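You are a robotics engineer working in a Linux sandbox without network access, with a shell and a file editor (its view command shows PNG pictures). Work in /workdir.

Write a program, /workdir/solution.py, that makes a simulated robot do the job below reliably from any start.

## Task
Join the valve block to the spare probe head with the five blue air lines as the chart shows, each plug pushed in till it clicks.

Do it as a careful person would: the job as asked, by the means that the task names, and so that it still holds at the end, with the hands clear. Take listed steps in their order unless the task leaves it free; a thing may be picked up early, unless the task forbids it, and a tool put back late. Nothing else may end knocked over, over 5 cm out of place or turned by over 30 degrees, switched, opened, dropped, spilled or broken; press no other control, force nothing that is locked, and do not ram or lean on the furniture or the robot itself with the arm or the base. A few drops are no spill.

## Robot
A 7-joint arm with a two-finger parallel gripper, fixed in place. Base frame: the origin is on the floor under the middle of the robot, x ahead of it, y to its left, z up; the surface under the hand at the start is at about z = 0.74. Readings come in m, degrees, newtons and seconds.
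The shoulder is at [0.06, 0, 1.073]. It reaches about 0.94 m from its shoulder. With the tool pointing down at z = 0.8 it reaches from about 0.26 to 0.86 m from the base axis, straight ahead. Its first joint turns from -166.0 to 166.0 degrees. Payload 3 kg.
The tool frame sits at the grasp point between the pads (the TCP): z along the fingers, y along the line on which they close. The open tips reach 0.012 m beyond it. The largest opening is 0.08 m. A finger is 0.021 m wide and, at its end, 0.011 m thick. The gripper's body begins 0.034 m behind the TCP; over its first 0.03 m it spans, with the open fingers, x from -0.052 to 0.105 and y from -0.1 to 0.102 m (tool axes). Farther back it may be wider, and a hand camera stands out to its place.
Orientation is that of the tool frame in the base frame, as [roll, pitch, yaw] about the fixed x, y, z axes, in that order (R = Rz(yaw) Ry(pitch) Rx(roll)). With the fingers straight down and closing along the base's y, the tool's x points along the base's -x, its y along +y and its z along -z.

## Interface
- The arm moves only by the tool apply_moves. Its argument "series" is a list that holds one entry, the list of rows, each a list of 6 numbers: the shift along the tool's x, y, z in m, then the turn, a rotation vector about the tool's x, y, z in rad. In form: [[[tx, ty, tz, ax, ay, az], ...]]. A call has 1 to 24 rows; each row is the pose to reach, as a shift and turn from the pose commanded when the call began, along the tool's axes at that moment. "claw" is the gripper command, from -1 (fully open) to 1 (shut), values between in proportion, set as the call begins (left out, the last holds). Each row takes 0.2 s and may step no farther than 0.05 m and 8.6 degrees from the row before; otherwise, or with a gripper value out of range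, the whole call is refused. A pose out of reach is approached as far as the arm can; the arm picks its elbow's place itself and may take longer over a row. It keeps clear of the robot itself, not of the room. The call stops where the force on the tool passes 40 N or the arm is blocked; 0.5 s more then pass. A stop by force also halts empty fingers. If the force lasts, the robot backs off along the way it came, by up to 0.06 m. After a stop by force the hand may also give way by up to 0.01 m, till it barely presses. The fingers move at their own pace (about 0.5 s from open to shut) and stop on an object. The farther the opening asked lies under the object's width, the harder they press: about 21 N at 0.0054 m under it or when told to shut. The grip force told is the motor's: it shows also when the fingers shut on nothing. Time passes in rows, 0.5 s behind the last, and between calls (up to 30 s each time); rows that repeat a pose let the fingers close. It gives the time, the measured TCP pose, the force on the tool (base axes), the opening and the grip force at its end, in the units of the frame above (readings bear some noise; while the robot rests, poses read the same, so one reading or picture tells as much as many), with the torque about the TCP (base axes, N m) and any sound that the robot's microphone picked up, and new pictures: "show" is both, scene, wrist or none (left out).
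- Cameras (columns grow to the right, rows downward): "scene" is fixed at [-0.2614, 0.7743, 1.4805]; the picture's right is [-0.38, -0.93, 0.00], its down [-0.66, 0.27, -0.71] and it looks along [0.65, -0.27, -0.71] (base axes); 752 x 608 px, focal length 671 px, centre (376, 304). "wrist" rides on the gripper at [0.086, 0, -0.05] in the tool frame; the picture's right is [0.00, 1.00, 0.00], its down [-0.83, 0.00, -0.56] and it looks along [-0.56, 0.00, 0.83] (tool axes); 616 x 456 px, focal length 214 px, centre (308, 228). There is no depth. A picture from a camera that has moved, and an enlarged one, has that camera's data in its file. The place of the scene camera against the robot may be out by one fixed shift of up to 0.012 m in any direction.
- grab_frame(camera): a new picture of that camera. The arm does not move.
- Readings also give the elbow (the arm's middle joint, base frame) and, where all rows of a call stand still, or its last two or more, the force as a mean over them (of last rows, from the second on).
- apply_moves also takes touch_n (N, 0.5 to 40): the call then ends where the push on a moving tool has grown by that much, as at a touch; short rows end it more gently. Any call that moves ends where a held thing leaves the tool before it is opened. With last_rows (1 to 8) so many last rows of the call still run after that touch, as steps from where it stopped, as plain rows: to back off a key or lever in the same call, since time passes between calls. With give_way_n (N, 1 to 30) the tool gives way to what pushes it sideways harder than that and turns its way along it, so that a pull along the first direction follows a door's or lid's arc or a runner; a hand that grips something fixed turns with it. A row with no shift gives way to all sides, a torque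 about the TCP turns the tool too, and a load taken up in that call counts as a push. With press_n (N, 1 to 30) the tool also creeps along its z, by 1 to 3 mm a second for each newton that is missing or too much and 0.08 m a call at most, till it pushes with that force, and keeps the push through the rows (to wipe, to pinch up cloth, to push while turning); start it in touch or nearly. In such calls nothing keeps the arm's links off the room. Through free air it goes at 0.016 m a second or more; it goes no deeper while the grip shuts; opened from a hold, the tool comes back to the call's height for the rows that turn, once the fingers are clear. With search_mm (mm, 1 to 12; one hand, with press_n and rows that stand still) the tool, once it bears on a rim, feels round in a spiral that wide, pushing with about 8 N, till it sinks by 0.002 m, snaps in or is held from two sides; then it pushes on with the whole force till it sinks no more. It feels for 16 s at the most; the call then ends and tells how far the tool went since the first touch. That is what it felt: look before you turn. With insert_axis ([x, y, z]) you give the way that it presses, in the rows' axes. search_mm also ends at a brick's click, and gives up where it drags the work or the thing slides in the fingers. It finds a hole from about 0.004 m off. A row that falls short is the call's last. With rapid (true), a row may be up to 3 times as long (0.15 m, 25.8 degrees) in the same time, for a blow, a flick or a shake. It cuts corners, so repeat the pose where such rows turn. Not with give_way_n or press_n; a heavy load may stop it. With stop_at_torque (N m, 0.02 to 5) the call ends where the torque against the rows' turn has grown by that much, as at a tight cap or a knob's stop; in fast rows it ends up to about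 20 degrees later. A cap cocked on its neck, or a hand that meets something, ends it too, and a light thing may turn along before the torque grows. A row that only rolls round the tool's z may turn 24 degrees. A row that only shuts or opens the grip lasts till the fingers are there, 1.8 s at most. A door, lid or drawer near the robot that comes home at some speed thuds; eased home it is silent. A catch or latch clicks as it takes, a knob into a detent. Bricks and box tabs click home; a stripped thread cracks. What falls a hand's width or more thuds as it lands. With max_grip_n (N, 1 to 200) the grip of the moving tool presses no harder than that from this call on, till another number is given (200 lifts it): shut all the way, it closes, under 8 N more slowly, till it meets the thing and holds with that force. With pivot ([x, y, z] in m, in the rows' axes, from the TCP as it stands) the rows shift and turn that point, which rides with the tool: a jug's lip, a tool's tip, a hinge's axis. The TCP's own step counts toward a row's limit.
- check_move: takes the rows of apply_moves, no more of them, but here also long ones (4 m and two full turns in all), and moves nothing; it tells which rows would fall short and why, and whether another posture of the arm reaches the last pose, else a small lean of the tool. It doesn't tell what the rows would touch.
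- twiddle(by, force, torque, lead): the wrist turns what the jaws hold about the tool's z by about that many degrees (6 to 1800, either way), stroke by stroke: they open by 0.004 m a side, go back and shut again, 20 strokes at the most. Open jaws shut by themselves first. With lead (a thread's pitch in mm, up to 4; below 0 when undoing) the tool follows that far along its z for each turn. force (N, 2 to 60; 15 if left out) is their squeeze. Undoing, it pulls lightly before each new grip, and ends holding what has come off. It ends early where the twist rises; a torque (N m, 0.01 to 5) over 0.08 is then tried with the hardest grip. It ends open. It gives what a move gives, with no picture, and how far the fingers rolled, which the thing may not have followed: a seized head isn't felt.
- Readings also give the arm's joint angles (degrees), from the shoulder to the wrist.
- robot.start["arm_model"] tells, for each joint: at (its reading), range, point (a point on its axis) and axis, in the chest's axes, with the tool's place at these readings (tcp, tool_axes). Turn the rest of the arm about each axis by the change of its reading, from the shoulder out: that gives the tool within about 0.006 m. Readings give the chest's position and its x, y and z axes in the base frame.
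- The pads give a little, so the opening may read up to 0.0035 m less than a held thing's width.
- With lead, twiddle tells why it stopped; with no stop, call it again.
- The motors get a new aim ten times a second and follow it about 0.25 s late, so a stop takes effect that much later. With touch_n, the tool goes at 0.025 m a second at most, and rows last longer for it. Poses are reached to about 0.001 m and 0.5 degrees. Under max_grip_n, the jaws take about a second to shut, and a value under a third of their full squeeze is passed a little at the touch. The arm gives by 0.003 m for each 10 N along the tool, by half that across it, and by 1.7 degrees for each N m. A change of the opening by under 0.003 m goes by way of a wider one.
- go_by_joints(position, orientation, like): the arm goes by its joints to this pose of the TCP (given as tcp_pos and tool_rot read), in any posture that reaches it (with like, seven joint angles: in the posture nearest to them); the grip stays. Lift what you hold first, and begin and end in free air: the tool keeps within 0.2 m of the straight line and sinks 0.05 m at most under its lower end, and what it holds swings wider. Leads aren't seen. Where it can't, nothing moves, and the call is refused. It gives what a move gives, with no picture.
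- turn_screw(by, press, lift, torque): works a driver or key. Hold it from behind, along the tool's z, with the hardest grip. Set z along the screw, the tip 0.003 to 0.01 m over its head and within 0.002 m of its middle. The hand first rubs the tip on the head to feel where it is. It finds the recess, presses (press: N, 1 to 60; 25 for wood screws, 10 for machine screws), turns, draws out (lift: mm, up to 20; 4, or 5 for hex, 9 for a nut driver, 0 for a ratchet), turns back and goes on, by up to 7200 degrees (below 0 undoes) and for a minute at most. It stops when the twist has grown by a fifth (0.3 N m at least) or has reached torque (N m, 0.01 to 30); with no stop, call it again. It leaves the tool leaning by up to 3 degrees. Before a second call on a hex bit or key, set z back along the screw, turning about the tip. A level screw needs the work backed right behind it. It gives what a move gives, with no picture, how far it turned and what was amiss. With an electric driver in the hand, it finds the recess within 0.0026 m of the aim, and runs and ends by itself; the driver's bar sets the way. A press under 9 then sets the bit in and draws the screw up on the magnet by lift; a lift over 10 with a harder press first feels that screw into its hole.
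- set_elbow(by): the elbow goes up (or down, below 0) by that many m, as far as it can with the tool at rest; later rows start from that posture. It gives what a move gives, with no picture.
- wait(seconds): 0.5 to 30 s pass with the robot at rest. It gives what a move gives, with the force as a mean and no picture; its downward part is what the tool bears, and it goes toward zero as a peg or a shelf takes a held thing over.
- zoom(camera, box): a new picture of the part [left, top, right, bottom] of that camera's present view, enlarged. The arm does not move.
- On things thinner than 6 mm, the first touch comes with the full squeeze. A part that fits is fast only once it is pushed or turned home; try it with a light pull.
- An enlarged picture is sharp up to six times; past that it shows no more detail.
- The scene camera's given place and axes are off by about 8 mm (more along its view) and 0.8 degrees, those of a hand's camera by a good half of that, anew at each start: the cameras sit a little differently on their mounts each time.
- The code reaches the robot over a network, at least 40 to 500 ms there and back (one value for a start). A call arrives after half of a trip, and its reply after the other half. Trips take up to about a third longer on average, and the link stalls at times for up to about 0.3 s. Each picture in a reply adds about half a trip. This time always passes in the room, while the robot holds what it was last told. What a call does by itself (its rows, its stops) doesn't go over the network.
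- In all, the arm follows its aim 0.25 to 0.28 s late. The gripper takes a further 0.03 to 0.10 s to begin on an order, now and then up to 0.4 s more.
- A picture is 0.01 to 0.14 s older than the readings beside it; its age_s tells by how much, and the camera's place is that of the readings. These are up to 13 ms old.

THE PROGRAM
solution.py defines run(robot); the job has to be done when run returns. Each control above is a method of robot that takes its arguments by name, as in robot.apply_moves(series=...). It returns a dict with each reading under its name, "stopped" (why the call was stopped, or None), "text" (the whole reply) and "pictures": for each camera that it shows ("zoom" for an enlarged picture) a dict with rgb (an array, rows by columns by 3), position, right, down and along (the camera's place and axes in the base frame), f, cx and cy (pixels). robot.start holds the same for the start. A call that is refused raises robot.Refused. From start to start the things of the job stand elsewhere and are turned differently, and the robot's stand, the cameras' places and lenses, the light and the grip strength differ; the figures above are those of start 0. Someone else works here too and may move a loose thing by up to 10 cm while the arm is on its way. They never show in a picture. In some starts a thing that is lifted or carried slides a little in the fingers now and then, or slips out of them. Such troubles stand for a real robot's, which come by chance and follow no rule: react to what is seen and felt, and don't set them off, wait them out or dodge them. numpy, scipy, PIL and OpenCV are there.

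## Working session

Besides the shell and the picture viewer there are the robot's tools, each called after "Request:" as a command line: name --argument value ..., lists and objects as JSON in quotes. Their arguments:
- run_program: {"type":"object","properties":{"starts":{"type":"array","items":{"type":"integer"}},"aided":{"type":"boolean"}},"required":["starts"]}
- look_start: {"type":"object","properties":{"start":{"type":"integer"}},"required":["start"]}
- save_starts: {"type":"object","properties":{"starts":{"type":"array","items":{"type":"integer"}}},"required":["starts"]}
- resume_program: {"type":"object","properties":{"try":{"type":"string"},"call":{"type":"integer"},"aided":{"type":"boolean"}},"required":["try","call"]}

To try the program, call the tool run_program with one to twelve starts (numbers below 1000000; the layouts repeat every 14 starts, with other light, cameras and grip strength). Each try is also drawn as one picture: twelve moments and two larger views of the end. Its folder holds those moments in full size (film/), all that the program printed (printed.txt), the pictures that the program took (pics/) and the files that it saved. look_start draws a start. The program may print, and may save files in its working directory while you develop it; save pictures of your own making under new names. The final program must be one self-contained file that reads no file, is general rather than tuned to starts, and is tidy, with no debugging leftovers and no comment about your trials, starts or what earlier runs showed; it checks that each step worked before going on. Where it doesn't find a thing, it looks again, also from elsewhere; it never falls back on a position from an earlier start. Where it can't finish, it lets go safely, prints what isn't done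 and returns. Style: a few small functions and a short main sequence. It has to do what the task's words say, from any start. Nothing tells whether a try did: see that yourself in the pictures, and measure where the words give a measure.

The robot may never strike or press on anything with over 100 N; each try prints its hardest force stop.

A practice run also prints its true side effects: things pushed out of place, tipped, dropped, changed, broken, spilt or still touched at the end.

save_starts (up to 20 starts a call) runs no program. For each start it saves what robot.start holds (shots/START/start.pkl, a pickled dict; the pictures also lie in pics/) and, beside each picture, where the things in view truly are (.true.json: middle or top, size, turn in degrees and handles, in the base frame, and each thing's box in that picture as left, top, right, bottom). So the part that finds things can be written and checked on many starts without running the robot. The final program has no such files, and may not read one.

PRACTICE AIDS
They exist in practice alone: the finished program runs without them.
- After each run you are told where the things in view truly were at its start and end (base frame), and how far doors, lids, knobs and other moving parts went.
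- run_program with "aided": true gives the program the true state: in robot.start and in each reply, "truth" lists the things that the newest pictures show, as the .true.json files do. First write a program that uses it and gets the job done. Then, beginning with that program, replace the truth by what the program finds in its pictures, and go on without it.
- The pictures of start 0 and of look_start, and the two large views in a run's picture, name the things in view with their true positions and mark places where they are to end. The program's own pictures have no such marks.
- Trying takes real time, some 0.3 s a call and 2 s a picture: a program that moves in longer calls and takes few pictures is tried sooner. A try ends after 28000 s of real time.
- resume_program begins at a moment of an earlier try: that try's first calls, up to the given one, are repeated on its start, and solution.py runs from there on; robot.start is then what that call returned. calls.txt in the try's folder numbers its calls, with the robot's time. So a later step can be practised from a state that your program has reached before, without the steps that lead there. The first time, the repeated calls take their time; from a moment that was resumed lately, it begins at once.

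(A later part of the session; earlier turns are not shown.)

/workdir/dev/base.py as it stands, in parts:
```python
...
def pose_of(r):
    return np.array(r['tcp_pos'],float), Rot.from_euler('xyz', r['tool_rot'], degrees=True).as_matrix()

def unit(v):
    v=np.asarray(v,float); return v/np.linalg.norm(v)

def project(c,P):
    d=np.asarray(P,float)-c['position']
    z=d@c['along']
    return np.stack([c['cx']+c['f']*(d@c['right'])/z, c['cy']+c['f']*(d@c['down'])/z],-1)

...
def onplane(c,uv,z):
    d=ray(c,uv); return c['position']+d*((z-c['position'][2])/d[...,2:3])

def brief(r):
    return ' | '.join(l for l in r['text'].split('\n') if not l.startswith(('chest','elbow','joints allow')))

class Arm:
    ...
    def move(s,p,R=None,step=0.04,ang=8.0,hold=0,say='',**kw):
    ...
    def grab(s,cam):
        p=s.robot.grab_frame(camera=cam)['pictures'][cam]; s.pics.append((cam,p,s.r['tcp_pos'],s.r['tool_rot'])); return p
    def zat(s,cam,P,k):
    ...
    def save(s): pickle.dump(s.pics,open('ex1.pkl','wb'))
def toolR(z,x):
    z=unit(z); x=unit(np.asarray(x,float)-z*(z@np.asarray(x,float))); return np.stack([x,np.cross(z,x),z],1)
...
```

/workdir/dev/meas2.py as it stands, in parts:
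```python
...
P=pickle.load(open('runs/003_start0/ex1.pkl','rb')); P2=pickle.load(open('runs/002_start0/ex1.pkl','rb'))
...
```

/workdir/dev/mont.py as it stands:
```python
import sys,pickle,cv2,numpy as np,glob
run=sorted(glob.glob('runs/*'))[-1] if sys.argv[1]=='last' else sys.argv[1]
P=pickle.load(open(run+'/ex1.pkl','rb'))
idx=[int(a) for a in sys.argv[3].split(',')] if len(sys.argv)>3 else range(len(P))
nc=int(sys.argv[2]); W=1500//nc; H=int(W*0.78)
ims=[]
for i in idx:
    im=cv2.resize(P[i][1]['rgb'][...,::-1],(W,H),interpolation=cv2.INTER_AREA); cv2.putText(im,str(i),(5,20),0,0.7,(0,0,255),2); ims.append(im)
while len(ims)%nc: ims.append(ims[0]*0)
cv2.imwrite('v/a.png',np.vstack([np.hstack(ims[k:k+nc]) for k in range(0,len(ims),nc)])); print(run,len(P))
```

View /workdir/v/a.png

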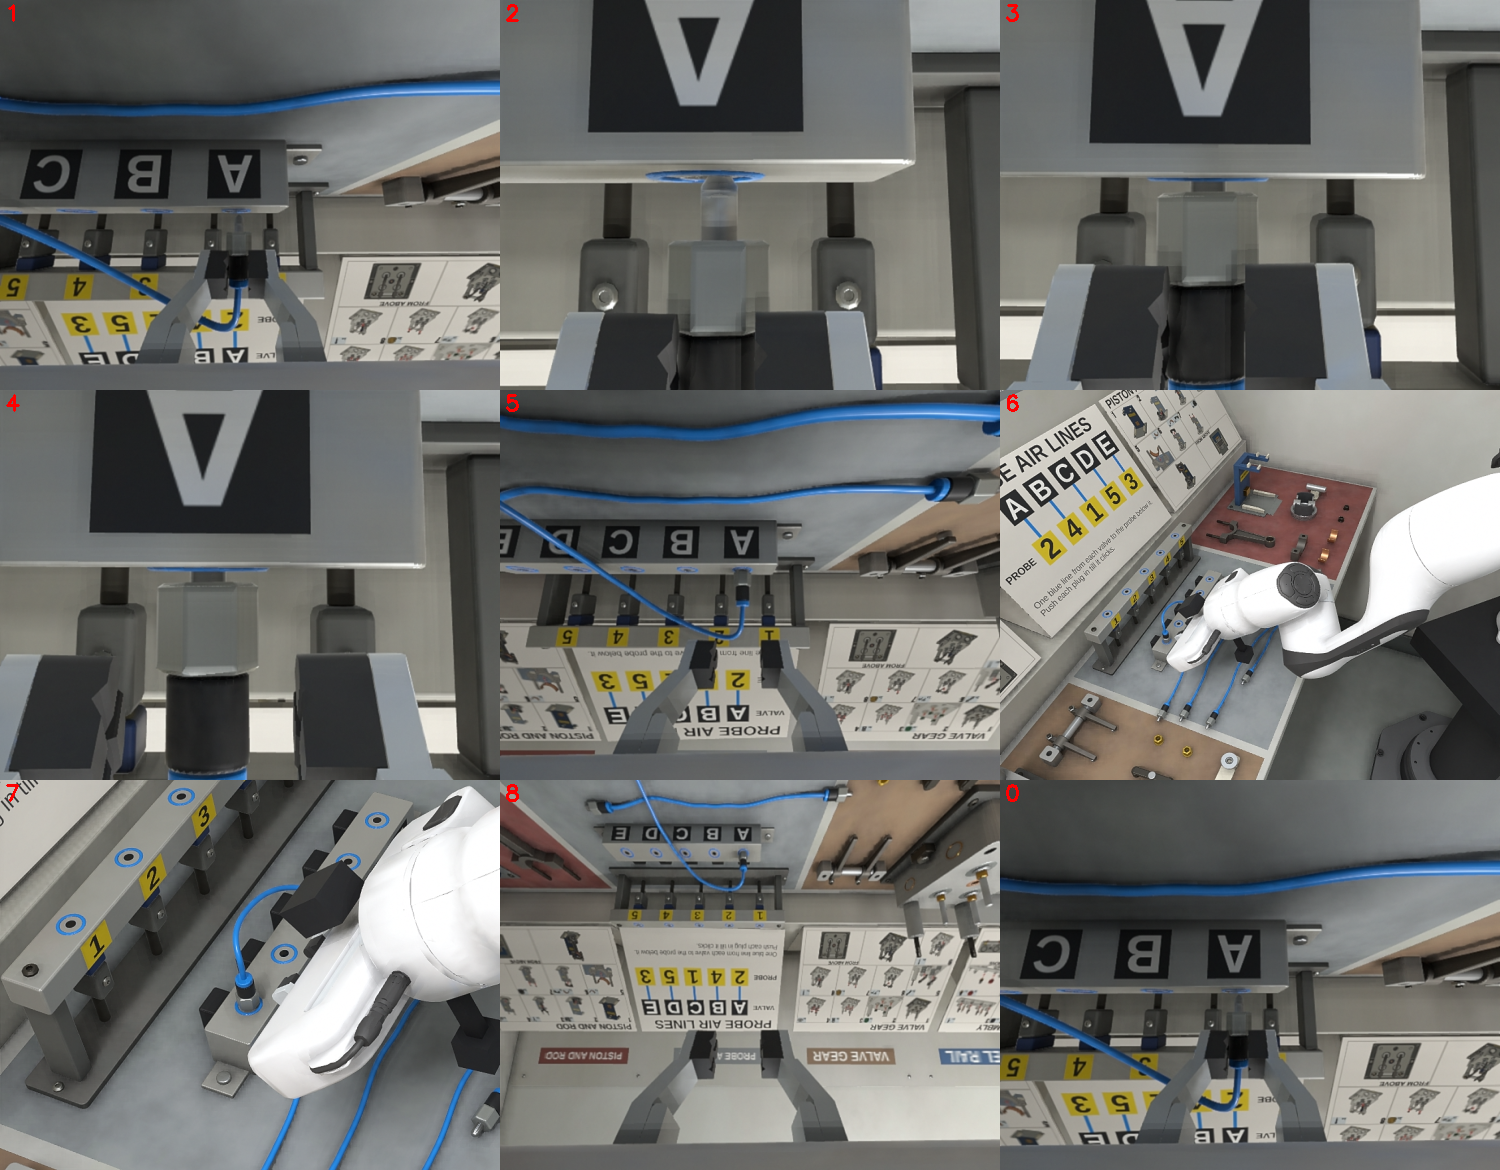

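```bash
cd /workdir; cat runs/005_start0/calls.txt | tail -27 | head -20; cat >> dev/base.py <<'EOF'
def resume(robot):
    r=robot.wait(seconds=0.5)
    class S: pass
    s=S(); s.start=r
    a=Arm(s); a.robot=robot; a.sc=None
    def rel(dw,n=1,hold=0,**kw):
        d=a.R.T@np.asarray(dw,float); rows=[list(d*(i+1)/n)+[0,0,0] for i in range(n)]
        r=robot.apply_moves(series=[rows+[rows[-1]]*hold],**kw); a.r=r; a.p,_=pose_of(r); print('rel',np.round(dw,4),brief(r)); return r
    a.rel=rel
    return a
EOF
cat dev/base.py > solution.py; cat >> solution.py <<'EOF'

def run(robot):
    a=resume(robot); rel=a.rel
    u=unit([1,-1,0]); v=unit([1,1,0]); O=np.array([0.3698,0.6482,0.74]); port=O-u*0.096+Z*0.036
    rel(Z*0.003,1,2)
    rel(u*0.0015,1,2)
    for k in range(14):
        r=rel(-Z*0.0015,1,3)
        if r['mean force'][2]>28 or r['stopped']: break
    print(r['text'],r.keys())
    a.zat('wrist',port,4)
    for k in range(12):
        r=rel(Z*0.0015,1,3)
    a.zat('wrist',port,4)
    a.save()
EOF
```

```text
25 34.1 s wait
26 34.5 s grab_frame
27 36.7 s wait
28 37.1 s grab_frame
29 39.2 s wait
30 40.4 s apply_moves
31 42.3 s wait
32 43.4 s apply_moves
33 45.4 s wait
34 46.6 s apply_moves
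35 47.7 s apply_moves
36 48.9 s apply_moves
37 50.1 s apply_moves
38 52.2 s apply_moves
39 52.6 s zoom
40 57.2 s apply_moves
41 57.6 s zoom
42 59.8 s wait
43 62.2 s apply_moves
44 62.6 s zoom
```

Request:
resume_program --try "004_start0" --call 24 --aided true

```text
start 0: the program ran to its end; ended at 84 s after 31 calls; force stops 0; side effects: al line1 a is still touched; picture: runs/006_start0/film.png
truly, at the start (base frame, m): blue air line middle [0.216, 0.482, 0.743]; air line plug middle [0.096, 0.601, 0.746], turned 132.0 degrees; air line plug middle [0.33, 0.358, 0.746], turned 126.0 degrees; blue air line middle [0.285, 0.466, 0.743]; air line plug middle [0.179, 0.598, 0.746], turned 126.0 degrees; air line plug middle [0.385, 0.331, 0.746], turned 120.0 degrees; blue air line middle [0.234, 0.566, 0.743]; air line plug middle [0.12, 0.69, 0.746], turned 130.0 degrees; air line plug middle [0.345, 0.438, 0.746], turned 124.0 degrees; blue air line middle [0.275, 0.612, 0.743]; air line plug middle [0.152, 0.728, 0.746], turned 134.0 degrees; air line plug middle [0.393, 0.492, 0.746], turned 128.0 degrees; blue air line middle [0.295, 0.654, 0.743]; air line plug middle [0.168, 0.765, 0.746], turned 136.0 degrees; air line plug middle [0.418, 0.539, 0.746], turned 130.0 degrees; bearing shell middle [0.429, 0.292, 0.75], turned -45.0 degrees
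truly, at the end (base frame, m): blue air line middle [0.337, 0.627, 0.793]; air line plug middle [0.3, 0.716, 0.797], turned 37.0 degrees; blue air line middle [0.285, 0.466, 0.743]; air line plug middle [0.179, 0.598, 0.746], turned 127.0 degrees; air line plug middle [0.385, 0.331, 0.746], turned 122.0 degrees; blue air line middle [0.234, 0.566, 0.743]; air line plug middle [0.12, 0.69, 0.746], turned 135.0 degrees; blue air line middle [0.275, 0.612, 0.743]; air line plug middle [0.152, 0.728, 0.746], turned 134.0 degrees; blue air line middle [0.295, 0.654, 0.743]; air line plug middle [0.168, 0.765, 0.746], turned 136.0 degrees; gold rocker nut middle [0.121, 0.785, 0.745], turned -45.0 degrees; gold rocker nut middle [0.082, 0.746, 0.745], turned -45.0 degrees; rocker shaft middle [0.181, 0.901, 0.753], turned -45.0 degrees; valve bridge middle [0.06, 0.809, 0.748], turned -41.0 degrees; spring retainer middle [0.033, 0.689, 0.757], turned -45.0 degrees
8.0, 100.9, 7.6, -8.1, 43.8]
rel [0.     0.     0.0015] time: 70.6 | tcp_pos: [0.2937, 0.7077, 0.7978] | tool_rot: [-179.9, 45.1, -135.2] | wrist_force: [5.1, 2.6, 1.7] | mean force: [3.95, 2.36, 1.72] | moment: [0.05, -0.07, -0.04] | finger_gap: 0.0104 | finger_force: 21.5 | joint angles: [107.5, 61.4, -38.1, 101.0, 7.7, -8.0, 43.8]
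rel [0.     0.     0.0015] time: 72.5 | tcp_pos: [0.2937, 0.7077, 0.7978] | tool_rot: [-179.8, 45.0, -135.1] | wrist_force: [3.7, 0.5, 0.8] | mean force: [2.91, 0.59, 0.35] | moment: [0.01, -0.05, -0.06] | finger_gap: 0.0104 | finger_force: 20.7 | joint angles: [107.4, 61.4, -38.0, 100.9, 7.6, -7.8, 43.8]
rel [0.     0.     0.0015] time: 74.2 | tcp_pos: [0.2937, 0.7075, 0.7979] | tool_rot: [-179.9, 44.9, -135.1] | wrist_force: [3.3, 3.3, -4.1] | mean force: [2.94, 4.17, -3.84] | moment: [0.08, 0.0, 0.02] | finger_gap: 0.0104 | finger_force: 21.4 | joint angles: [107.2, 61.2, -37.8, 101.1, 7.5, -7.9, 43.6]
rel [0.     0.     0.0015] time: 76.0 | tcp_pos: [0.2937, 0.7075, 0.7979] | tool_rot: [-179.7, 44.7, -135.0] | wrist_force: [2.1, 2.8, -7.3] | mean force: [2.55, 2.85, -7.28] | moment: [0.01, 0.02, 0.01] | finger_gap: 0.0104 | finger_force: 21.0 | joint angles: [107.1, 61.0, -37.7, 101.0, 7.4, -7.7, 43.5]
rel [0.     0.     0.0015] time: 77.7 | tcp_pos: [0.2937, 0.7075, 0.798] | tool_rot: [-179.7, 44.7, -135.0] | wrist_force: [1.4, 3.4, -7.6] | mean force: [2.15, 2.7, -7.01] | moment: [0.01, 0.04, 0.03] | finger_gap: 0.0104 | finger_force: 21.4 | joint angles: [107.1, 61.0, -37.7, 101.0, 7.4, -7.7, 43.5]
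rel [0.     0.     0.0015] time: 79.5 | tcp_pos: [0.2936, 0.7073, 0.7989] | tool_rot: [-179.7, 44.6, -134.9] | wrist_force: [3.1, 3.3, -9.7] | mean force: [2.24, 3.43, -9.98] | moment: [-0.01, 0.03, 0.04] | finger_gap: 0.0105 | finger_force: 21.1 | joint angles: [107.1, 60.8, -37.7, 101.2, 7.3, -7.5, 43.4]
rel [0.     0.     0.0015] time: 81.3 | tcp_pos: [0.2931, 0.7071, 0.8001] | tool_rot: [-179.6, 44.5, -134.9] | wrist_force: [3.5, 2.9, -11.1] | mean force: [2.77, 2.48, -10.79] | moment: [-0.01, 0.05, 0.01] | finger_gap: 0.0104 | finger_force: 21.2 | joint angles: [107.3, 60.6, -37.8, 101.3, 7.3, -7.3, 43.4]
rel [0.     0.     0.0015] time: 83.0 | tcp_pos: [0.2918, 0.7083, 0.8094] | tool_rot: [-180.0, 45.0, -135.1] | wrist_force: [-0.7, 0.4, 0.7] | mean force: [-0.11, -0.25, -0.63] | moment: [0.03, 0.0, 0.01] | finger_gap: 0.0103 | finger_force: 21.0 | joint angles: [107.8, 59.7, -38.2, 101.9, 7.3, -7.4, 43.3] | heard: pop
```

```bash
cd /workdir; cat $(ls -d runs/*|tail -1)/printed.txt | sed -e 's/| joint angles[^|]*//' -e 's/| wrist_force[^|]*//' -e 's/rel \[[^]]*\]//'
```

```text
 time: 35.2 | tcp_pos: [0.2914, 0.7093, 0.8129] | tool_rot: [180.0, 45.0, -135.1] | mean force: [0.05, 0.21, 0.06] | moment: [-0.03, 0.0, -0.05] | finger_gap: 0.0105 | finger_force: 20.9 
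 time: 36.7 | tcp_pos: [0.2924, 0.7089, 0.8119] | tool_rot: [180.0, 45.0, -135.1] | mean force: [0.0, 0.09, 0.16] | moment: [-0.01, 0.03, 0.0] | finger_gap: 0.0105 | finger_force: 20.7 
 time: 38.4 | tcp_pos: [0.2933, 0.7087, 0.8109] | tool_rot: [180.0, 45.0, -135.1] | mean force: [0.01, -0.1, -0.32] | moment: [0.0, 0.0, -0.02] | finger_gap: 0.0105 | finger_force: 21.0 
 time: 40.2 | tcp_pos: [0.2932, 0.7087, 0.8089] | tool_rot: [180.0, 45.0, -135.1] | mean force: [0.16, 0.23, -0.46] | moment: [-0.03, 0.02, 0.0] | finger_gap: 0.0105 | finger_force: 21.0 
 time: 42.0 | tcp_pos: [0.2919, 0.7081, 0.8074] | tool_rot: [180.0, 45.0, -135.1] | mean force: [0.09, -0.46, -0.38] | moment: [0.0, -0.01, 0.02] | finger_gap: 0.0105 | finger_force: 20.7 
 time: 43.7 | tcp_pos: [0.2933, 0.7081, 0.8061] | tool_rot: [180.0, 45.1, -135.2] | mean force: [0.95, 0.05, 2.3] | moment: [0.08, 0.0, 0.05] | finger_gap: 0.0105 | finger_force: 21.5 
 time: 45.5 | tcp_pos: [0.2931, 0.708, 0.8057] | tool_rot: [180.0, 45.3, -135.2] | mean force: [2.19, 1.2, 4.11] | moment: [0.08, -0.14, -0.01] | finger_gap: 0.0104 | finger_force: 20.8 
 time: 47.2 | tcp_pos: [0.2931, 0.7073, 0.8035] | tool_rot: [179.9, 45.2, -135.2] | mean force: [0.97, 0.73, 4.83] | moment: [0.05, -0.09, -0.02] | finger_gap: 0.0104 | finger_force: 20.9 
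 time: 48.9 | tcp_pos: [0.293, 0.7074, 0.803] | tool_rot: [-179.9, 45.2, -135.2] | mean force: [1.93, -1.07, 6.37] | moment: [0.03, -0.13, -0.01] | finger_gap: 0.0104 | finger_force: 21.4 
 time: 50.7 | tcp_pos: [0.2931, 0.7074, 0.8027] | tool_rot: [180.0, 45.3, -135.2] | mean force: [1.82, -2.21, 8.86] | moment: [0.01, -0.1, -0.07] | finger_gap: 0.0104 | finger_force: 20.9 
 time: 52.5 | tcp_pos: [0.2934, 0.7076, 0.802] | tool_rot: [-179.9, 45.2, -135.2] | mean force: [0.75, -4.2, 10.0] | moment: [-0.01, -0.12, -0.04] | finger_gap: 0.0104 | finger_force: 21.2 
 time: 54.2 | tcp_pos: [0.2932, 0.7075, 0.8014] | tool_rot: [180.0, 45.4, -135.3] | mean force: [0.91, -3.01, 12.17] | moment: [-0.01, -0.16, -0.05] | finger_gap: 0.0104 | finger_force: 21.4 
 time: 56.1 | tcp_pos: [0.2934, 0.7075, 0.7986] | tool_rot: [179.9, 45.3, -135.3] | mean force: [0.73, -1.41, 9.38] | moment: [0.03, -0.09, 0.0] | finger_gap: 0.0104 | finger_force: 21.3 | heard: snap
 time: 57.9 | tcp_pos: [0.2937, 0.7075, 0.7978] | tool_rot: [179.8, 45.5, -135.4] | mean force: [2.54, -0.7, 11.71] | moment: [0.06, -0.1, -0.05] | finger_gap: 0.0104 | finger_force: 20.9 
 time: 59.6 | tcp_pos: [0.2936, 0.7075, 0.7977] | tool_rot: [179.8, 45.5, -135.4] | mean force: [2.58, -1.25, 13.82] | moment: [0.09, -0.12, -0.07] | finger_gap: 0.0104 | finger_force: 21.2 
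 time: 61.4 | tcp_pos: [0.2936, 0.7075, 0.7977] | tool_rot: [179.7, 45.6, -135.4] | mean force: [2.24, -1.77, 15.44] | moment: [0.05, -0.13, -0.06] | finger_gap: 0.0104 | finger_force: 21.0 
time: 61.4
tcp_pos: [0.2936, 0.7075, 0.7977]
tool_rot: [179.7, 45.6, -135.4]
wrist_force: [2.3, -1.5, 15.9]
mean force: [2.24, -1.77, 15.44]
moment: [0.05, -0.13, -0.06]
finger_gap: 0.0104
finger_force: 21.0
joint angles: [107.7, 61.8, -38.3, 101.0, 7.9, -8.7, 44.1]
elbow: [0.0165, 0.3081, 1.164]
joints allow a turn about the tool's z of: [130.0, -320.0]
chest position: [-0.0001, -0.0003, 1.0733]
chest axes: [[1.0, 0.0, 0.0001], [0.0, 1.0, 0.0004], [-0.0001, -0.0004, 1.0]] dict_keys(['stopped', 'text', 'time', 'tcp_pos', 'tool_rot', 'wrist_force', 'mean force', 'moment', 'finger_gap', 'finger_force', 'joint angles', 'elbow', "joints allow a turn about the tool's z of", 'chest position', 'chest axes', 'truth', 'pictures'])
 time: 63.7 | tcp_pos: [0.2937, 0.7076, 0.7977] | tool_rot: [179.9, 45.4, -135.4] | mean force: [1.29, -3.65, 14.52] | moment: [-0.03, -0.11, -0.02] | finger_gap: 0.0104 | finger_force: 21.4 
 time: 65.5 | tcp_pos: [0.2937, 0.7076, 0.7978] | tool_rot: [179.9, 45.3, -135.3] | mean force: [1.36, -2.5, 11.01] | moment: [-0.03, -0.09, -0.04] | finger_gap: 0.0104 | finger_force: 20.8 
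 time: 67.2 | tcp_pos: [0.2938, 0.7077, 0.7978] | tool_rot: [180.0, 45.2, -135.2] | mean force: [1.64, -1.34, 7.36] | moment: [-0.01, -0.04, -0.05] | finger_gap: 0.0104 | finger_force: 20.7 
 time: 68.9 | tcp_pos: [0.2938, 0.7077, 0.7978] | tool_rot: [-180.0, 45.1, -135.2] | mean force: [1.71, -0.76, 5.62] | moment: [0.03, -0.09, -0.03] | finger_gap: 0.0104 | finger_force: 20.9 
 time: 70.6 | tcp_pos: [0.2937, 0.7077, 0.7978] | tool_rot: [-179.9, 45.1, -135.2] | mean force: [3.95, 2.36, 1.72] | moment: [0.05, -0.07, -0.04] | finger_gap: 0.0104 | finger_force: 21.5 
 time: 72.5 | tcp_pos: [0.2937, 0.7077, 0.7978] | tool_rot: [-179.8, 45.0, -135.1] | mean force: [2.91, 0.59, 0.35] | moment: [0.01, -0.05, -0.06] | finger_gap: 0.0104 | finger_force: 20.7 
 time: 74.2 | tcp_pos: [0.2937, 0.7075, 0.7979] | tool_rot: [-179.9, 44.9, -135.1] | mean force: [2.94, 4.17, -3.84] | moment: [0.08, 0.0, 0.02] | finger_gap: 0.0104 | finger_force: 21.4 
 time: 76.0 | tcp_pos: [0.2937, 0.7075, 0.7979] | tool_rot: [-179.7, 44.7, -135.0] | mean force: [2.55, 2.85, -7.28] | moment: [0.01, 0.02, 0.01] | finger_gap: 0.0104 | finger_force: 21.0 
 time: 77.7 | tcp_pos: [0.2937, 0.7075, 0.798] | tool_rot: [-179.7, 44.7, -135.0] | mean force: [2.15, 2.7, -7.01] | moment: [0.01, 0.04, 0.03] | finger_gap: 0.0104 | finger_force: 21.4 
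 time: 79.5 | tcp_pos: [0.2936, 0.7073, 0.7989] | tool_rot: [-179.7, 44.6, -134.9] | mean force: [2.24, 3.43, -9.98] | moment: [-0.01, 0.03, 0.04] | finger_gap: 0.0105 | finger_force: 21.1 
 time: 81.3 | tcp_pos: [0.2931, 0.7071, 0.8001] | tool_rot: [-179.6, 44.5, -134.9] | mean force: [2.77, 2.48, -10.79] | moment: [-0.01, 0.05, 0.01] | finger_gap: 0.0104 | finger_force: 21.2 
 time: 83.0 | tcp_pos: [0.2918, 0.7083, 0.8094] | tool_rot: [-180.0, 45.0, -135.1] | mean force: [-0.11, -0.25, -0.63] | moment: [0.03, 0.0, 0.01] | finger_gap: 0.0103 | finger_force: 21.0 | heard: pop
```

```bash
cd /workdir; cat > dev/fix.py <<'EOF'
import sys; sys.path.insert(0,'dev')
from base import *
from scipy import ndimage as ndi
import json
PORTS=np.array([[0.048*k,0,0.036] for k in range(-2,3)]+[[0.064*k,0.095,0.112] for k in range(-2,3)])
def blueness(rgb):
    f=rgb.astype(np.float32)+10
    f/=np.median(f/f.mean(2,keepdims=True),axis=(0,1))
    return (f[...,2]-f[...,0])/(f[...,2]+f[...,0])
def sample(c,img,W):
    uv=(project(c,W)-0.5).astype(np.float32)
    return cv2.remap(img,uv[...,0],uv[...,1],cv2.INTER_LINEAR)
def find(c):
    b=blueness(c['rgb']); s=0.0015
    m=b>0.45
    ys,xs=np.nonzero(m); P=onplane(c,np.c_[xs,ys]+0.5,0.743)
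    mid=onplane(c,np.array([c['cx'],c['cy']]),0.78)
    g=np.arange(-0.6,0.6,s); X,Y=np.meshgrid(mid[0]+g,mid[1]+g)
    maps=[];peaks=[]
    for z in (0.776,0.852):
        im=sample(c,b,np.dstack([X,Y,X*0+z]))
        sh=lambda r,a: ndi.shift(im,(r/s*np.sin(a),r/s*np.cos(a)),order=1)
        A=np.arange(12)*np.pi/6
        ring=np.sort([sh(0.008,a)-sh(0.013,a) for a in A],0)
        sc=np.minimum(ring[2:8].mean(0),np.sort([sh(0.008,a) for a in A],0)[3]-ndi.uniform_filter(im,3))
        mx=ndi.maximum_filter(sc,7); k=np.argwhere((sc==mx)&(sc>0.02)); k=k[np.argsort(-sc[tuple(k.T)])[:12]]
        maps.append(mx); peaks.append(np.c_[X[tuple(k.T)],Y[tuple(k.T)]])
    best=(0,)
    for row,pk in enumerate(peaks):
        pitch=(0.048,0.064)[row]
        for a in pk:
            for e in pk:
                L=np.linalg.norm(e-a); n=round(L/pitch)
                if not(2<=n<=4 and abs(L-n*pitch)<0.006): continue
                u=(e-a)/L; M=np.array([u,[-u[1],u[0]]])
                for i in range(5-n):
                    o=(a+e)/2-(PORTS[5*row+i,:2]+PORTS[5*row+i+n,:2])/2@M
                    q=np.clip(np.round((o+PORTS[:,:2]@M-mid[:2]+0.6)/s).astype(int),0,len(g)-1)
                    v=np.array([maps[j//5][q[j,1],q[j,0]] for j in range(10)])
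                    t=np.clip(v,0,0.06).sum()+0.01*v.sum()
                    if t>best[0]: best=(t,o,u,v)
    return best
if __name__=='__main__':
    out={}
    for i in range(20):
        d=pickle.load(open(f'shots/{i}/start.pkl','rb')); c=d['pictures']['scene']
        t=time.time(); b=find(c); o,u=b[1],b[2]; M=np.array([u,[-u[1],u[0]]])
        print(i,round(b[0],2),o.round(3),np.degrees(np.arctan2(u[1],u[0])).round(1),'shoulder',(M@([0.06,0]-o)).round(3),b[3].round(2),round(time.time()-t,1))
        out[i]=(o,u)
    pickle.dump(out,open('dev/benches.pkl','wb'))
EOF
python3 dev/fix.py
```

```text
0 0.62 [0.372 0.654] -43.8 shoulder [ 0.227 -0.689] [0.23 0.22 0.21 0.2  0.19 0.22 0.22 0.21 0.19 0.18] 3.5
1 0.61 [0.232 0.658] -45.4 shoulder [ 0.348 -0.584] [0.11 0.12 0.13 0.15 0.15 0.11 0.11 0.12 0.14 0.15] 2.3
2 0.61 [0.166 0.607] -46.0 shoulder [ 0.362 -0.498] [0.16 0.15 0.15 0.13 0.12 0.16 0.15 0.15 0.12 0.09] 2.8
3 0.44 [0.519 0.209] -90.0 shoulder [ 0.209 -0.459] [ 0.11  0.11 -0.11  0.07  0.04  0.1   0.05  0.06  0.04  0.  ] 2.8
4 0.61 [0.339 0.628] -44.4 shoulder [ 0.24  -0.644] [0.12 0.14 0.15 0.16 0.17 0.11 0.11 0.14 0.15 0.16] 3.2
5 0.62 [0.215 0.56 ] -45.0 shoulder [ 0.286 -0.505] [0.18 0.18 0.19 0.19 0.18 0.21 0.2  0.19 0.19 0.16] 2.5
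6 0.59 [0.179 0.583] -44.3 shoulder [ 0.322 -0.5  ] [0.07 0.06 0.07 0.08 0.08 0.06 0.06 0.05 0.06 0.08] 2.3
7 0.62 [0.3   0.585] -45.0 shoulder [ 0.244 -0.584] [0.14 0.15 0.15 0.16 0.17 0.15 0.17 0.17 0.18 0.2 ] 2.4
8 0.61 [0.231 0.557] -45.0 shoulder [ 0.273 -0.515] [0.13 0.13 0.11 0.13 0.12 0.16 0.16 0.15 0.14 0.11] 2.6
9 0.62 [0.183 0.62 ] -45.0 shoulder [ 0.352 -0.525] [0.16 0.19 0.2  0.22 0.22 0.2  0.23 0.23 0.26 0.27] 2.3
10 0.62 [0.236 0.573] -45.0 shoulder [ 0.281 -0.529] [0.25 0.25 0.24 0.23 0.21 0.25 0.25 0.23 0.21 0.19] 2.4
11 0.62 [0.285 0.663] -45.0 shoulder [ 0.31  -0.628] [0.17 0.18 0.19 0.16 0.16 0.17 0.16 0.15 0.15 0.13] 2.6
12 0.62 [0.307 0.588] -44.4 shoulder [ 0.234 -0.593] [0.2  0.2  0.21 0.19 0.19 0.24 0.22 0.2  0.19 0.18] 2.4
13 0.62 [0.149 0.636] -45.6 shoulder [ 0.392 -0.508] [0.25 0.25 0.24 0.22 0.2  0.26 0.23 0.22 0.21 0.19] 2.8
14 0.62 [0.368 0.647] -46.9 shoulder [ 0.262 -0.667] [0.25 0.24 0.23 0.21 0.21 0.25 0.23 0.22 0.21 0.2 ] 3.6
15 0.62 [0.22 0.65] -45.6 shoulder [ 0.352 -0.569] [0.19 0.19 0.18 0.16 0.15 0.2  0.17 0.16 0.13 0.13] 2.6
16 0.61 [0.169 0.625] -43.7 shoulder [ 0.353 -0.527] [0.09 0.08 0.09 0.1  0.09 0.13 0.14 0.13 0.14 0.15] 1.8
17 0.57 [0.519 0.204] -90.0 shoulder [ 0.204 -0.459] [0.28 0.25 0.01 0.24 0.23 0.27 0.28 0.27 0.26 0.24] 2.0
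18 0.63 [0.345 0.616] -45.8 shoulder [ 0.243 -0.633] [0.28 0.26 0.26 0.27 0.24 0.28 0.27 0.24 0.25 0.23] 1.9
19 0.6 [0.243 0.578] -45.0 shoulder [ 0.28  -0.538] [0.18 0.18 0.17 0.14 0.14 0.2  0.17 0.16 0.1  0.04] 1.9
```

```bash
cd /workdir; cat > dev/lay.py <<'EOF'
import sys; sys.path.insert(0,'dev')
from base import *
import json
Bn=pickle.load(open('dev/benches.pkl','rb'))
ims=[]
for i in [0,1,2,17,4,5,6,7,8,9,10,11,12,13,16]:
    c=pickle.load(open(f'shots/{i}/start.pkl','rb'))['pictures']['scene']; o,u=Bn[i]; u=np.r_[u,0]; v=np.cross(Z,u); O=np.r_[o,0.74]
    s=0.0013; U,V=np.meshgrid(np.arange(-0.325,0.325,s)[:500],np.arange(0.16,-0.29,-s))
    uv=(project(c,O+U[...,None]*u+V[...,None]*v+0.004*Z)-0.5).astype(np.float32)
    im=cv2.remap(c['rgb'][...,::-1].copy(),uv[...,0],uv[...,1],cv2.INTER_CUBIC); cv2.putText(im,str(i),(5,25),0,0.9,(0,0,255),2); ims.append(im)
cv2.imwrite('v/a.png',np.vstack([np.hstack(ims[k:k+3]) for k in range(0,15,3)]))
EOF
python3 dev/lay.py
cat > dev/meas3.py <<'EOF'
import sys; sys.path.insert(0,'dev')
from meas2 import *
from scipy.optimize import least_squares
# chart tiles seen by the wrist from two places
def tiles(c):
    f=c['rgb'].astype(float); m=((f[...,0]+f[...,1])/2-f[...,2]>70)&(abs(f[...,0]-f[...,1])<45)
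    cs,_=cv2.findContours(m.astype(np.uint8),cv2.RETR_EXTERNAL,cv2.CHAIN_APPROX_NONE)
    return [(cv2.approxPolyDP(k,3,True).reshape(-1,2)+0.5) for k in cs if cv2.contourArea(k)>60]
P5=pickle.load(open('runs/005_start0/ex1.pkl','rb'))
for e in (P5[5],P5[8],P2[2]):
    print([t.tolist() for t in tiles(e[1])]); print()
cv2.imwrite('v/b.png',np.vstack([np.hstack([cv2.resize(e[1]['rgb'][...,::-1],None,fx=1.25,fy=1.25,interpolation=cv2.INTER_CUBIC) for e in es]) for es in ((P5[5],P5[8]),(P[8],P[10]))]))
EOF
python3 dev/meas3.py
```

```text
[[[155.5, 329.5], [161.5, 351.5], [189.5, 349.5], [184.5, 329.5]], [[113.5, 330.5], [120.5, 351.5], [149.5, 350.5], [141.5, 329.5]], [[210.5, 329.5], [197.5, 329.5], [198.5, 339.5]], [[307.5, 328.5], [279.5, 328.5], [279.5, 349.5], [306.5, 349.5]], [[320.5, 279.5], [320.5, 291.5], [329.5, 290.5], [327.5, 280.5], [337.5, 282.5], [334.5, 290.5], [343.5, 290.5], [342.5, 279.5]], [[197.5, 279.5], [195.5, 298.5], [218.5, 298.5], [219.5, 279.5]], [[135.5, 279.5], [133.5, 298.5], [155.5, 298.5], [157.5, 279.5]], [[73.5, 279.5], [70.5, 298.5], [92.5, 298.5], [95.5, 279.5]]]

[[[285.5, 221.5], [286.5, 240.5], [305.5, 239.5], [304.5, 220.5]], [[257.5, 220.5], [257.5, 239.5], [275.5, 240.5], [276.5, 221.5]], [[226.5, 221.5], [229.5, 239.5], [248.5, 239.5], [246.5, 220.5]], [[197.5, 220.5], [200.5, 239.5], [219.5, 239.5], [217.5, 220.5]], [[167.5, 220.5], [172.5, 239.5], [190.5, 239.5], [187.5, 220.5]], [[313.5, 153.5], [313.5, 163.5], [327.5, 162.5], [326.5, 153.5], [321.5, 153.5], [320.5, 159.5], [318.5, 153.5]], [[274.5, 154.5], [275.5, 163.5], [288.5, 162.5], [288.5, 153.5]], [[250.5, 154.5], [237.5, 153.5], [236.5, 162.5], [241.5, 159.5], [249.5, 163.5]], [[198.5, 153.5], [197.5, 162.5], [201.5, 162.5], [202.5, 153.5], [208.5, 156.5], [205.5, 162.5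], [210.5, 162.5], [210.5, 152.5]]]

[[[332.5, 390.5], [332.5, 421.5], [339.5, 422.5], [340.5, 412.5], [349.5, 401.5], [338.5, 396.5], [355.5, 394.5], [356.5, 401.5], [346.5, 420.5], [355.5, 417.5], [363.5, 422.5], [362.5, 391.5]], [[289.5, 390.5], [287.5, 422.5], [296.5, 422.5], [293.5, 402.5], [298.5, 394.5], [303.5, 400.5], [314.5, 402.5], [306.5, 422.5], [319.5, 422.5], [318.5, 390.5]], [[245.5, 390.5], [241.5, 422.5], [253.5, 423.5], [255.5, 400.5], [250.5, 395.5], [267.5, 394.5], [262.5, 400.5], [261.5, 419.5], [265.5, 417.5], [267.5, 423.5], [273.5, 423.5], [275.5, 390.5]], [[202.5, 389.5], [195.5, 423.5], [214.5, 421.5], [215.5, 416.5], [204.5, 411.5], [206.5, 399.5], [214.5, 393.5], [221.5, 394.5], [224.5, 402.5], [213.5, 400.5], [211.5, 408.5], [221.5, 408.5], [221.5, 423.5], [227.5, 423.5], [232.5, 390.5]], [[157.5, 389.5], [148.5, 424.5], [156.5, 424.5], [160.5, 400.5], [168.5, 393.5], [177.5, 394.5], [180.5, 401.5], [167.5, 401.5], [171.5, 412.5], [163.5, 419.5], [174.5, 417.5], [174.5, 424.5], [180.5, 424.5], [187.5, 390.5]], [[373.5, 283.5], [376.5, 293.5], [381.5, 293.5], [380.5, 283.5], [390.5, 290.5], [387.5, 283.5]], [[329.5, 284.5], [330.5, 293.5], [346.5, 293.5], [343.5, 283.5], [336.5, 293.5], [336.5, 286.5]], [[488.5, 150.5], [492.5, 152.5], [487.5, 160.5], [492.5, 161.5], [497.5, 154.5]], [[511.5, 103.5], [504.5, 110.5], [511.5, 105.5], [511.5, 109.5], [517.5, 108.5], [515.5, 115.5], [508.5, 113.5], [513.5, 117.5], [520.5, 108.5]]]
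```

View /workdir/v/a.png

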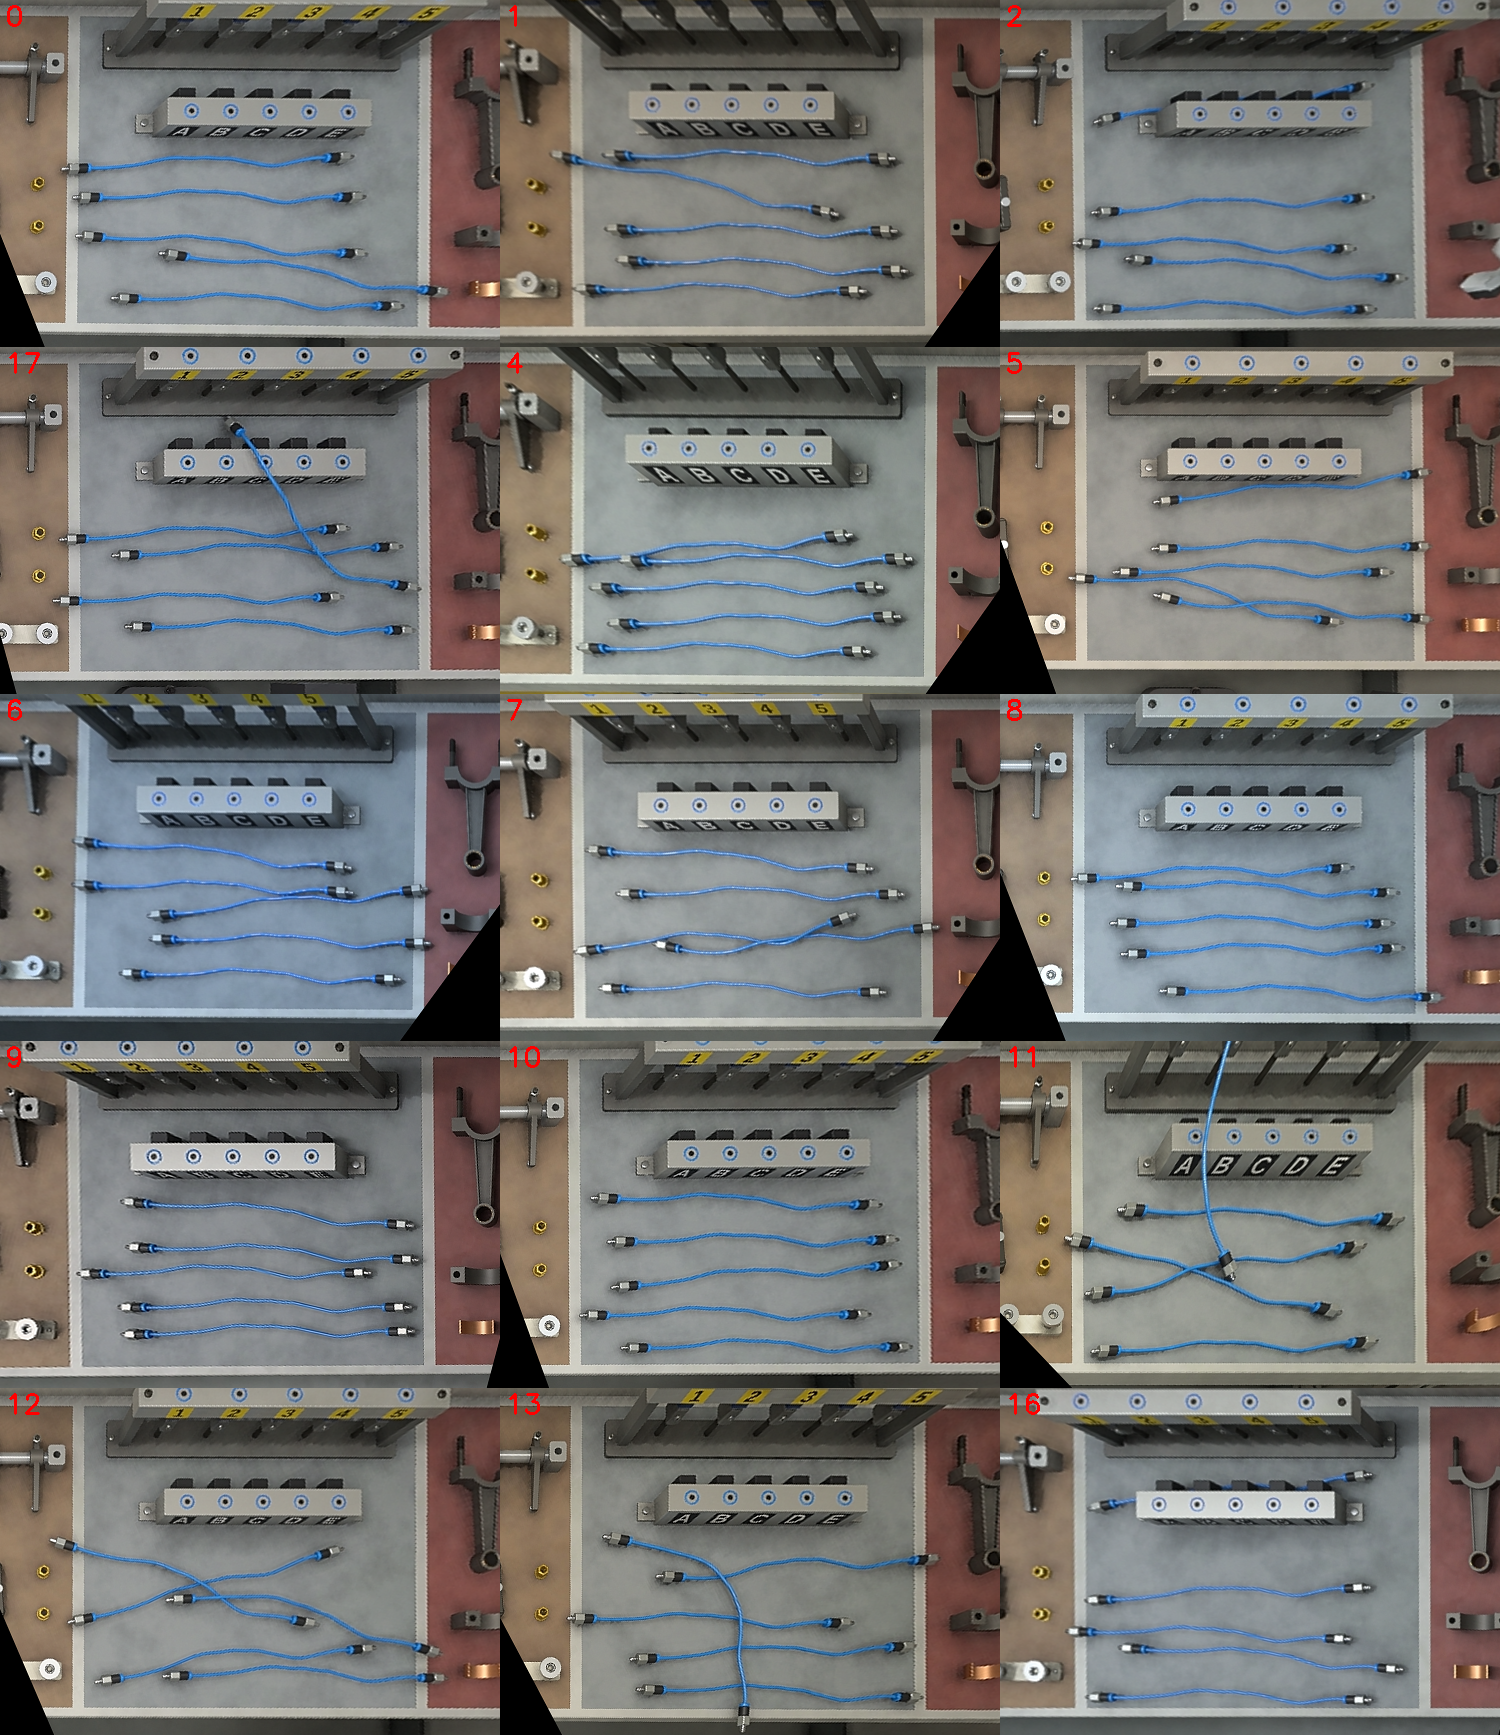

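```bash
cd /workdir; cat >> dev/meas3.py <<'EOF'
a,b,c=cam(P5[5]),cam(P5[8]),cam(P2[2])
for k,(p,q) in enumerate([((307.5,328.5),(304.5,220.5)),((279.5,328.5),(285.5,221.5))]): print(tri([(a,p),(b,q)]))
for p,q in [((362.5,391.5),(304.5,220.5)),((332.5,390.5),(285.5,221.5)),((157.5,389.5),(167.5,220.5)),((187.5,390.5),(187.5,220.5))]: print(tri([(c,p),(b,q)]))
print(tri([(a,(306.5,349.5)),(b,(305.5,239.5))]))
EOF
python3 dev/meas3.py | tail -7
cat dev/base.py > solution.py; cat >> solution.py <<'EOF'

def run(robot):
    a=Arm(robot)
    u=unit([1,-1,0]); v=unit([1,1,0]); O=np.array([0.168,0.616,0.74])
    W=lambda a,b,c:O+a*u+b*v+c*Z
    def view(cp,tp,xdir):
        al=unit(tp-cp); y=unit(np.cross(Z,al)) if xdir is None else unit(np.cross(al,xdir))
        xx=np.cross(y,al); R=np.stack([xx,y,al],1)@Rot.from_rotvec([0,np.radians(34.2),0]).as_matrix()
        a.move(cp-R@[0.0865,0,-0.05],R,claw=-1,hold=2); a.grab('wrist'); a.zat('wrist',tp,2.5)
    view(W(0,-0.1,0.3),W(0,0.1,0.1),-v)
    view(W(-0.1,-0.05,0.25),W(-0.1,0.04,0.0),-v)
    view(W(0.1,0.0,0.3),W(0.1,0.04,0.0),-v)
    a.move(W(0.25,-0.1,0.25),toolR(-Z,-v+u))
    view(W(0.30,0.02,0.16),W(0.1,0.04,0.01),u)
    view(W(0.30,-0.1,0.25),W(0.1,0.2,0.15),u-v)
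    a.save()
EOF
```

```text
[-0.10219945  0.21839211  0.17472109]
[-0.05788576  0.22355175  0.17615711]
[-0.10140818  0.21580364  0.17655617]
[-0.05792041  0.21722319  0.17663001]
[0.19567044 0.20198196 0.17857003]
[0.1562626  0.20981825 0.17710737]
[-0.10258373  0.2428442   0.21463877]
```

Request:
run_program --starts '[2]' --aided true

```text
start 2: the program ran to its end; ended at 16 s after 16 calls; force stops 0; side effects: none; picture: runs/007_start2/film.png
truly, at the start (base frame, m): blue air line middle [0.003, 0.46, 0.743]; air line plug middle [-0.117, 0.579, 0.746], turned 132.0 degrees; air line plug middle [0.119, 0.338, 0.746], turned 127.0 degrees; blue air line middle [0.07, 0.468, 0.743]; air line plug middle [-0.042, 0.594, 0.746], turned 129.0 degrees; air line plug middle [0.177, 0.338, 0.746], turned 123.0 degrees; blue air line middle [0.043, 0.537, 0.743]; air line plug middle [-0.075, 0.658, 0.746], turned 132.0 degrees; air line plug middle [0.157, 0.413, 0.746], turned 126.0 degrees; blue air line middle [0.099, 0.558, 0.743]; air line plug middle [-0.028, 0.669, 0.746], turned 136.0 degrees; air line plug middle [0.222, 0.442, 0.746], turned 130.0 degrees; blue air line middle [0.196, 0.651, 0.743]; air line plug middle [0.061, 0.753, 0.746], turned 31.0 degrees; air line plug middle [0.327, 0.545, 0.747], turned -77.0 degrees; spring retainer middle [-0.144, 0.653, 0.757], turned -45.0 degrees
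truly, at the end (base frame, m): blue air line middle [0.003, 0.46, 0.743]; air line plug middle [-0.117, 0.579, 0.746], turned 132.0 degrees; air line plug middle [0.119, 0.338, 0.746], turned 127.0 degrees; blue air line middle [0.07, 0.468, 0.743]; air line plug middle [-0.042, 0.594, 0.746], turned 129.0 degrees; air line plug middle [0.177, 0.338, 0.746], turned 123.0 degrees; blue air line middle [0.043, 0.537, 0.743]; air line plug middle [-0.075, 0.658, 0.746], turned 132.0 degrees; air line plug middle [0.157, 0.413, 0.746], turned 126.0 degrees; blue air line middle [0.099, 0.558, 0.743]; air line plug middle [-0.028, 0.669, 0.746], turned 136.0 degrees; air line plug middle [0.222, 0.442, 0.746], turned 130.0 degrees; blue air line middle [0.196, 0.651, 0.743]; air line plug middle [0.061, 0.753, 0.746], turned 31.0 degrees; air line plug middle [0.327, 0.545, 0.747], turned -77.0 degrees; connecting rod middle [0.413, 0.404, 0.75], turned -45.0 degrees
 err [0.7 0.5 0.1] 0.1 time: 2.6 | tcp_pos: [0.1647, 0.6125, 1.0072] | tool_rot: [179.9, 10.7, -135.0] | wrist_force: [0.1, -1.2, 0.5] | mean force: [0.24, 0.3, -0.41] | moment: [-0.01, 0.02, -0.02] | finger_gap: 0.0798 | finger_force: 0.0 | joint angles: [48.5, 14.8, 34.7, 114.4, -20.5, 46.4, 50.0]
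 err [-0.5 -0.5 -0.5] 0.3 time: 4.8 | tcp_pos: [0.1119, 0.7013, 0.9196] | tool_rot: [-179.7, -14.4, -135.0] | wrist_force: [0.0, 0.4, 0.4] | mean force: [-0.03, 0.24, 0.14] | moment: [0.03, -0.01, -0.01] | finger_gap: 0.0798 | finger_force: 0.0 | joint angles: [61.0, 49.0, 33.4, 73.4, -15.8, 75.0, 47.5]
 err [-0.7 -0.6 -0.7] 0.3 time: 7.4 | tcp_pos: [0.2769, 0.5835, 0.9559] | tool_rot: [179.7, -26.4, -134.9] | wrist_force: [0.1, 0.0, 0.0] | mean force: [0.15, -0.32, 0.36] | moment: [-0.01, -0.03, 0.0] | finger_gap: 0.0798 | finger_force: 0.0 | joint angles: [41.6, 39.6, 33.3, 82.8, -8.3, 86.8, 30.0]
 err [-0.1 -0.7  0.1] 0.1 time: 10.0 | tcp_pos: [0.274, 0.3678, 0.9901] | tool_rot: [179.9, 0.0, -90.0] | wrist_force: [-0.3, -0.2, -0.5] | moment: [0.01, 0.01, 0.02] | finger_gap: 0.0798 | finger_force: 0.1 | joint angles: [25.0, -17.4, 35.0, 147.3, 13.4, 48.0, -40.3]
 err [0.8 0.2 0.4] 0.2 time: 12.5 | tcp_pos: [0.3276, 0.4893, 0.8809] | tool_rot: [-172.1, 18.3, -42.5] | wrist_force: [0.4, -0.2, 0.9] | mean force: [-0.03, 0.54, -0.04] | moment: [-0.05, -0.01, 0.01] | finger_gap: 0.0798 | finger_force: 0.0 | joint angles: [22.7, 19.7, 36.5, 133.4, 14.9, 20.2, -93.3]
 err [-0.1 -0.6 -0.7] 0.2 time: 15.3 | tcp_pos: [0.3026, 0.4318, 0.9988] | tool_rot: [-138.7, 29.3, -66.9] | wrist_force: [0.1, -0.5, -0.8] | mean force: [-0.22, 0.0, 0.51] | moment: [-0.04, 0.01, -0.01] | finger_gap: 0.0798 | finger_force: 0.1 | joint angles: [-27.1, 8.8, 102.1, 156.9, 46.0, -32.8, -81.9]
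```

```bash
cd /workdir; python3 dev/mont.py last 3 0,1,3,4,5,6,7,8,9
```

```text
runs/007_start2 10
```

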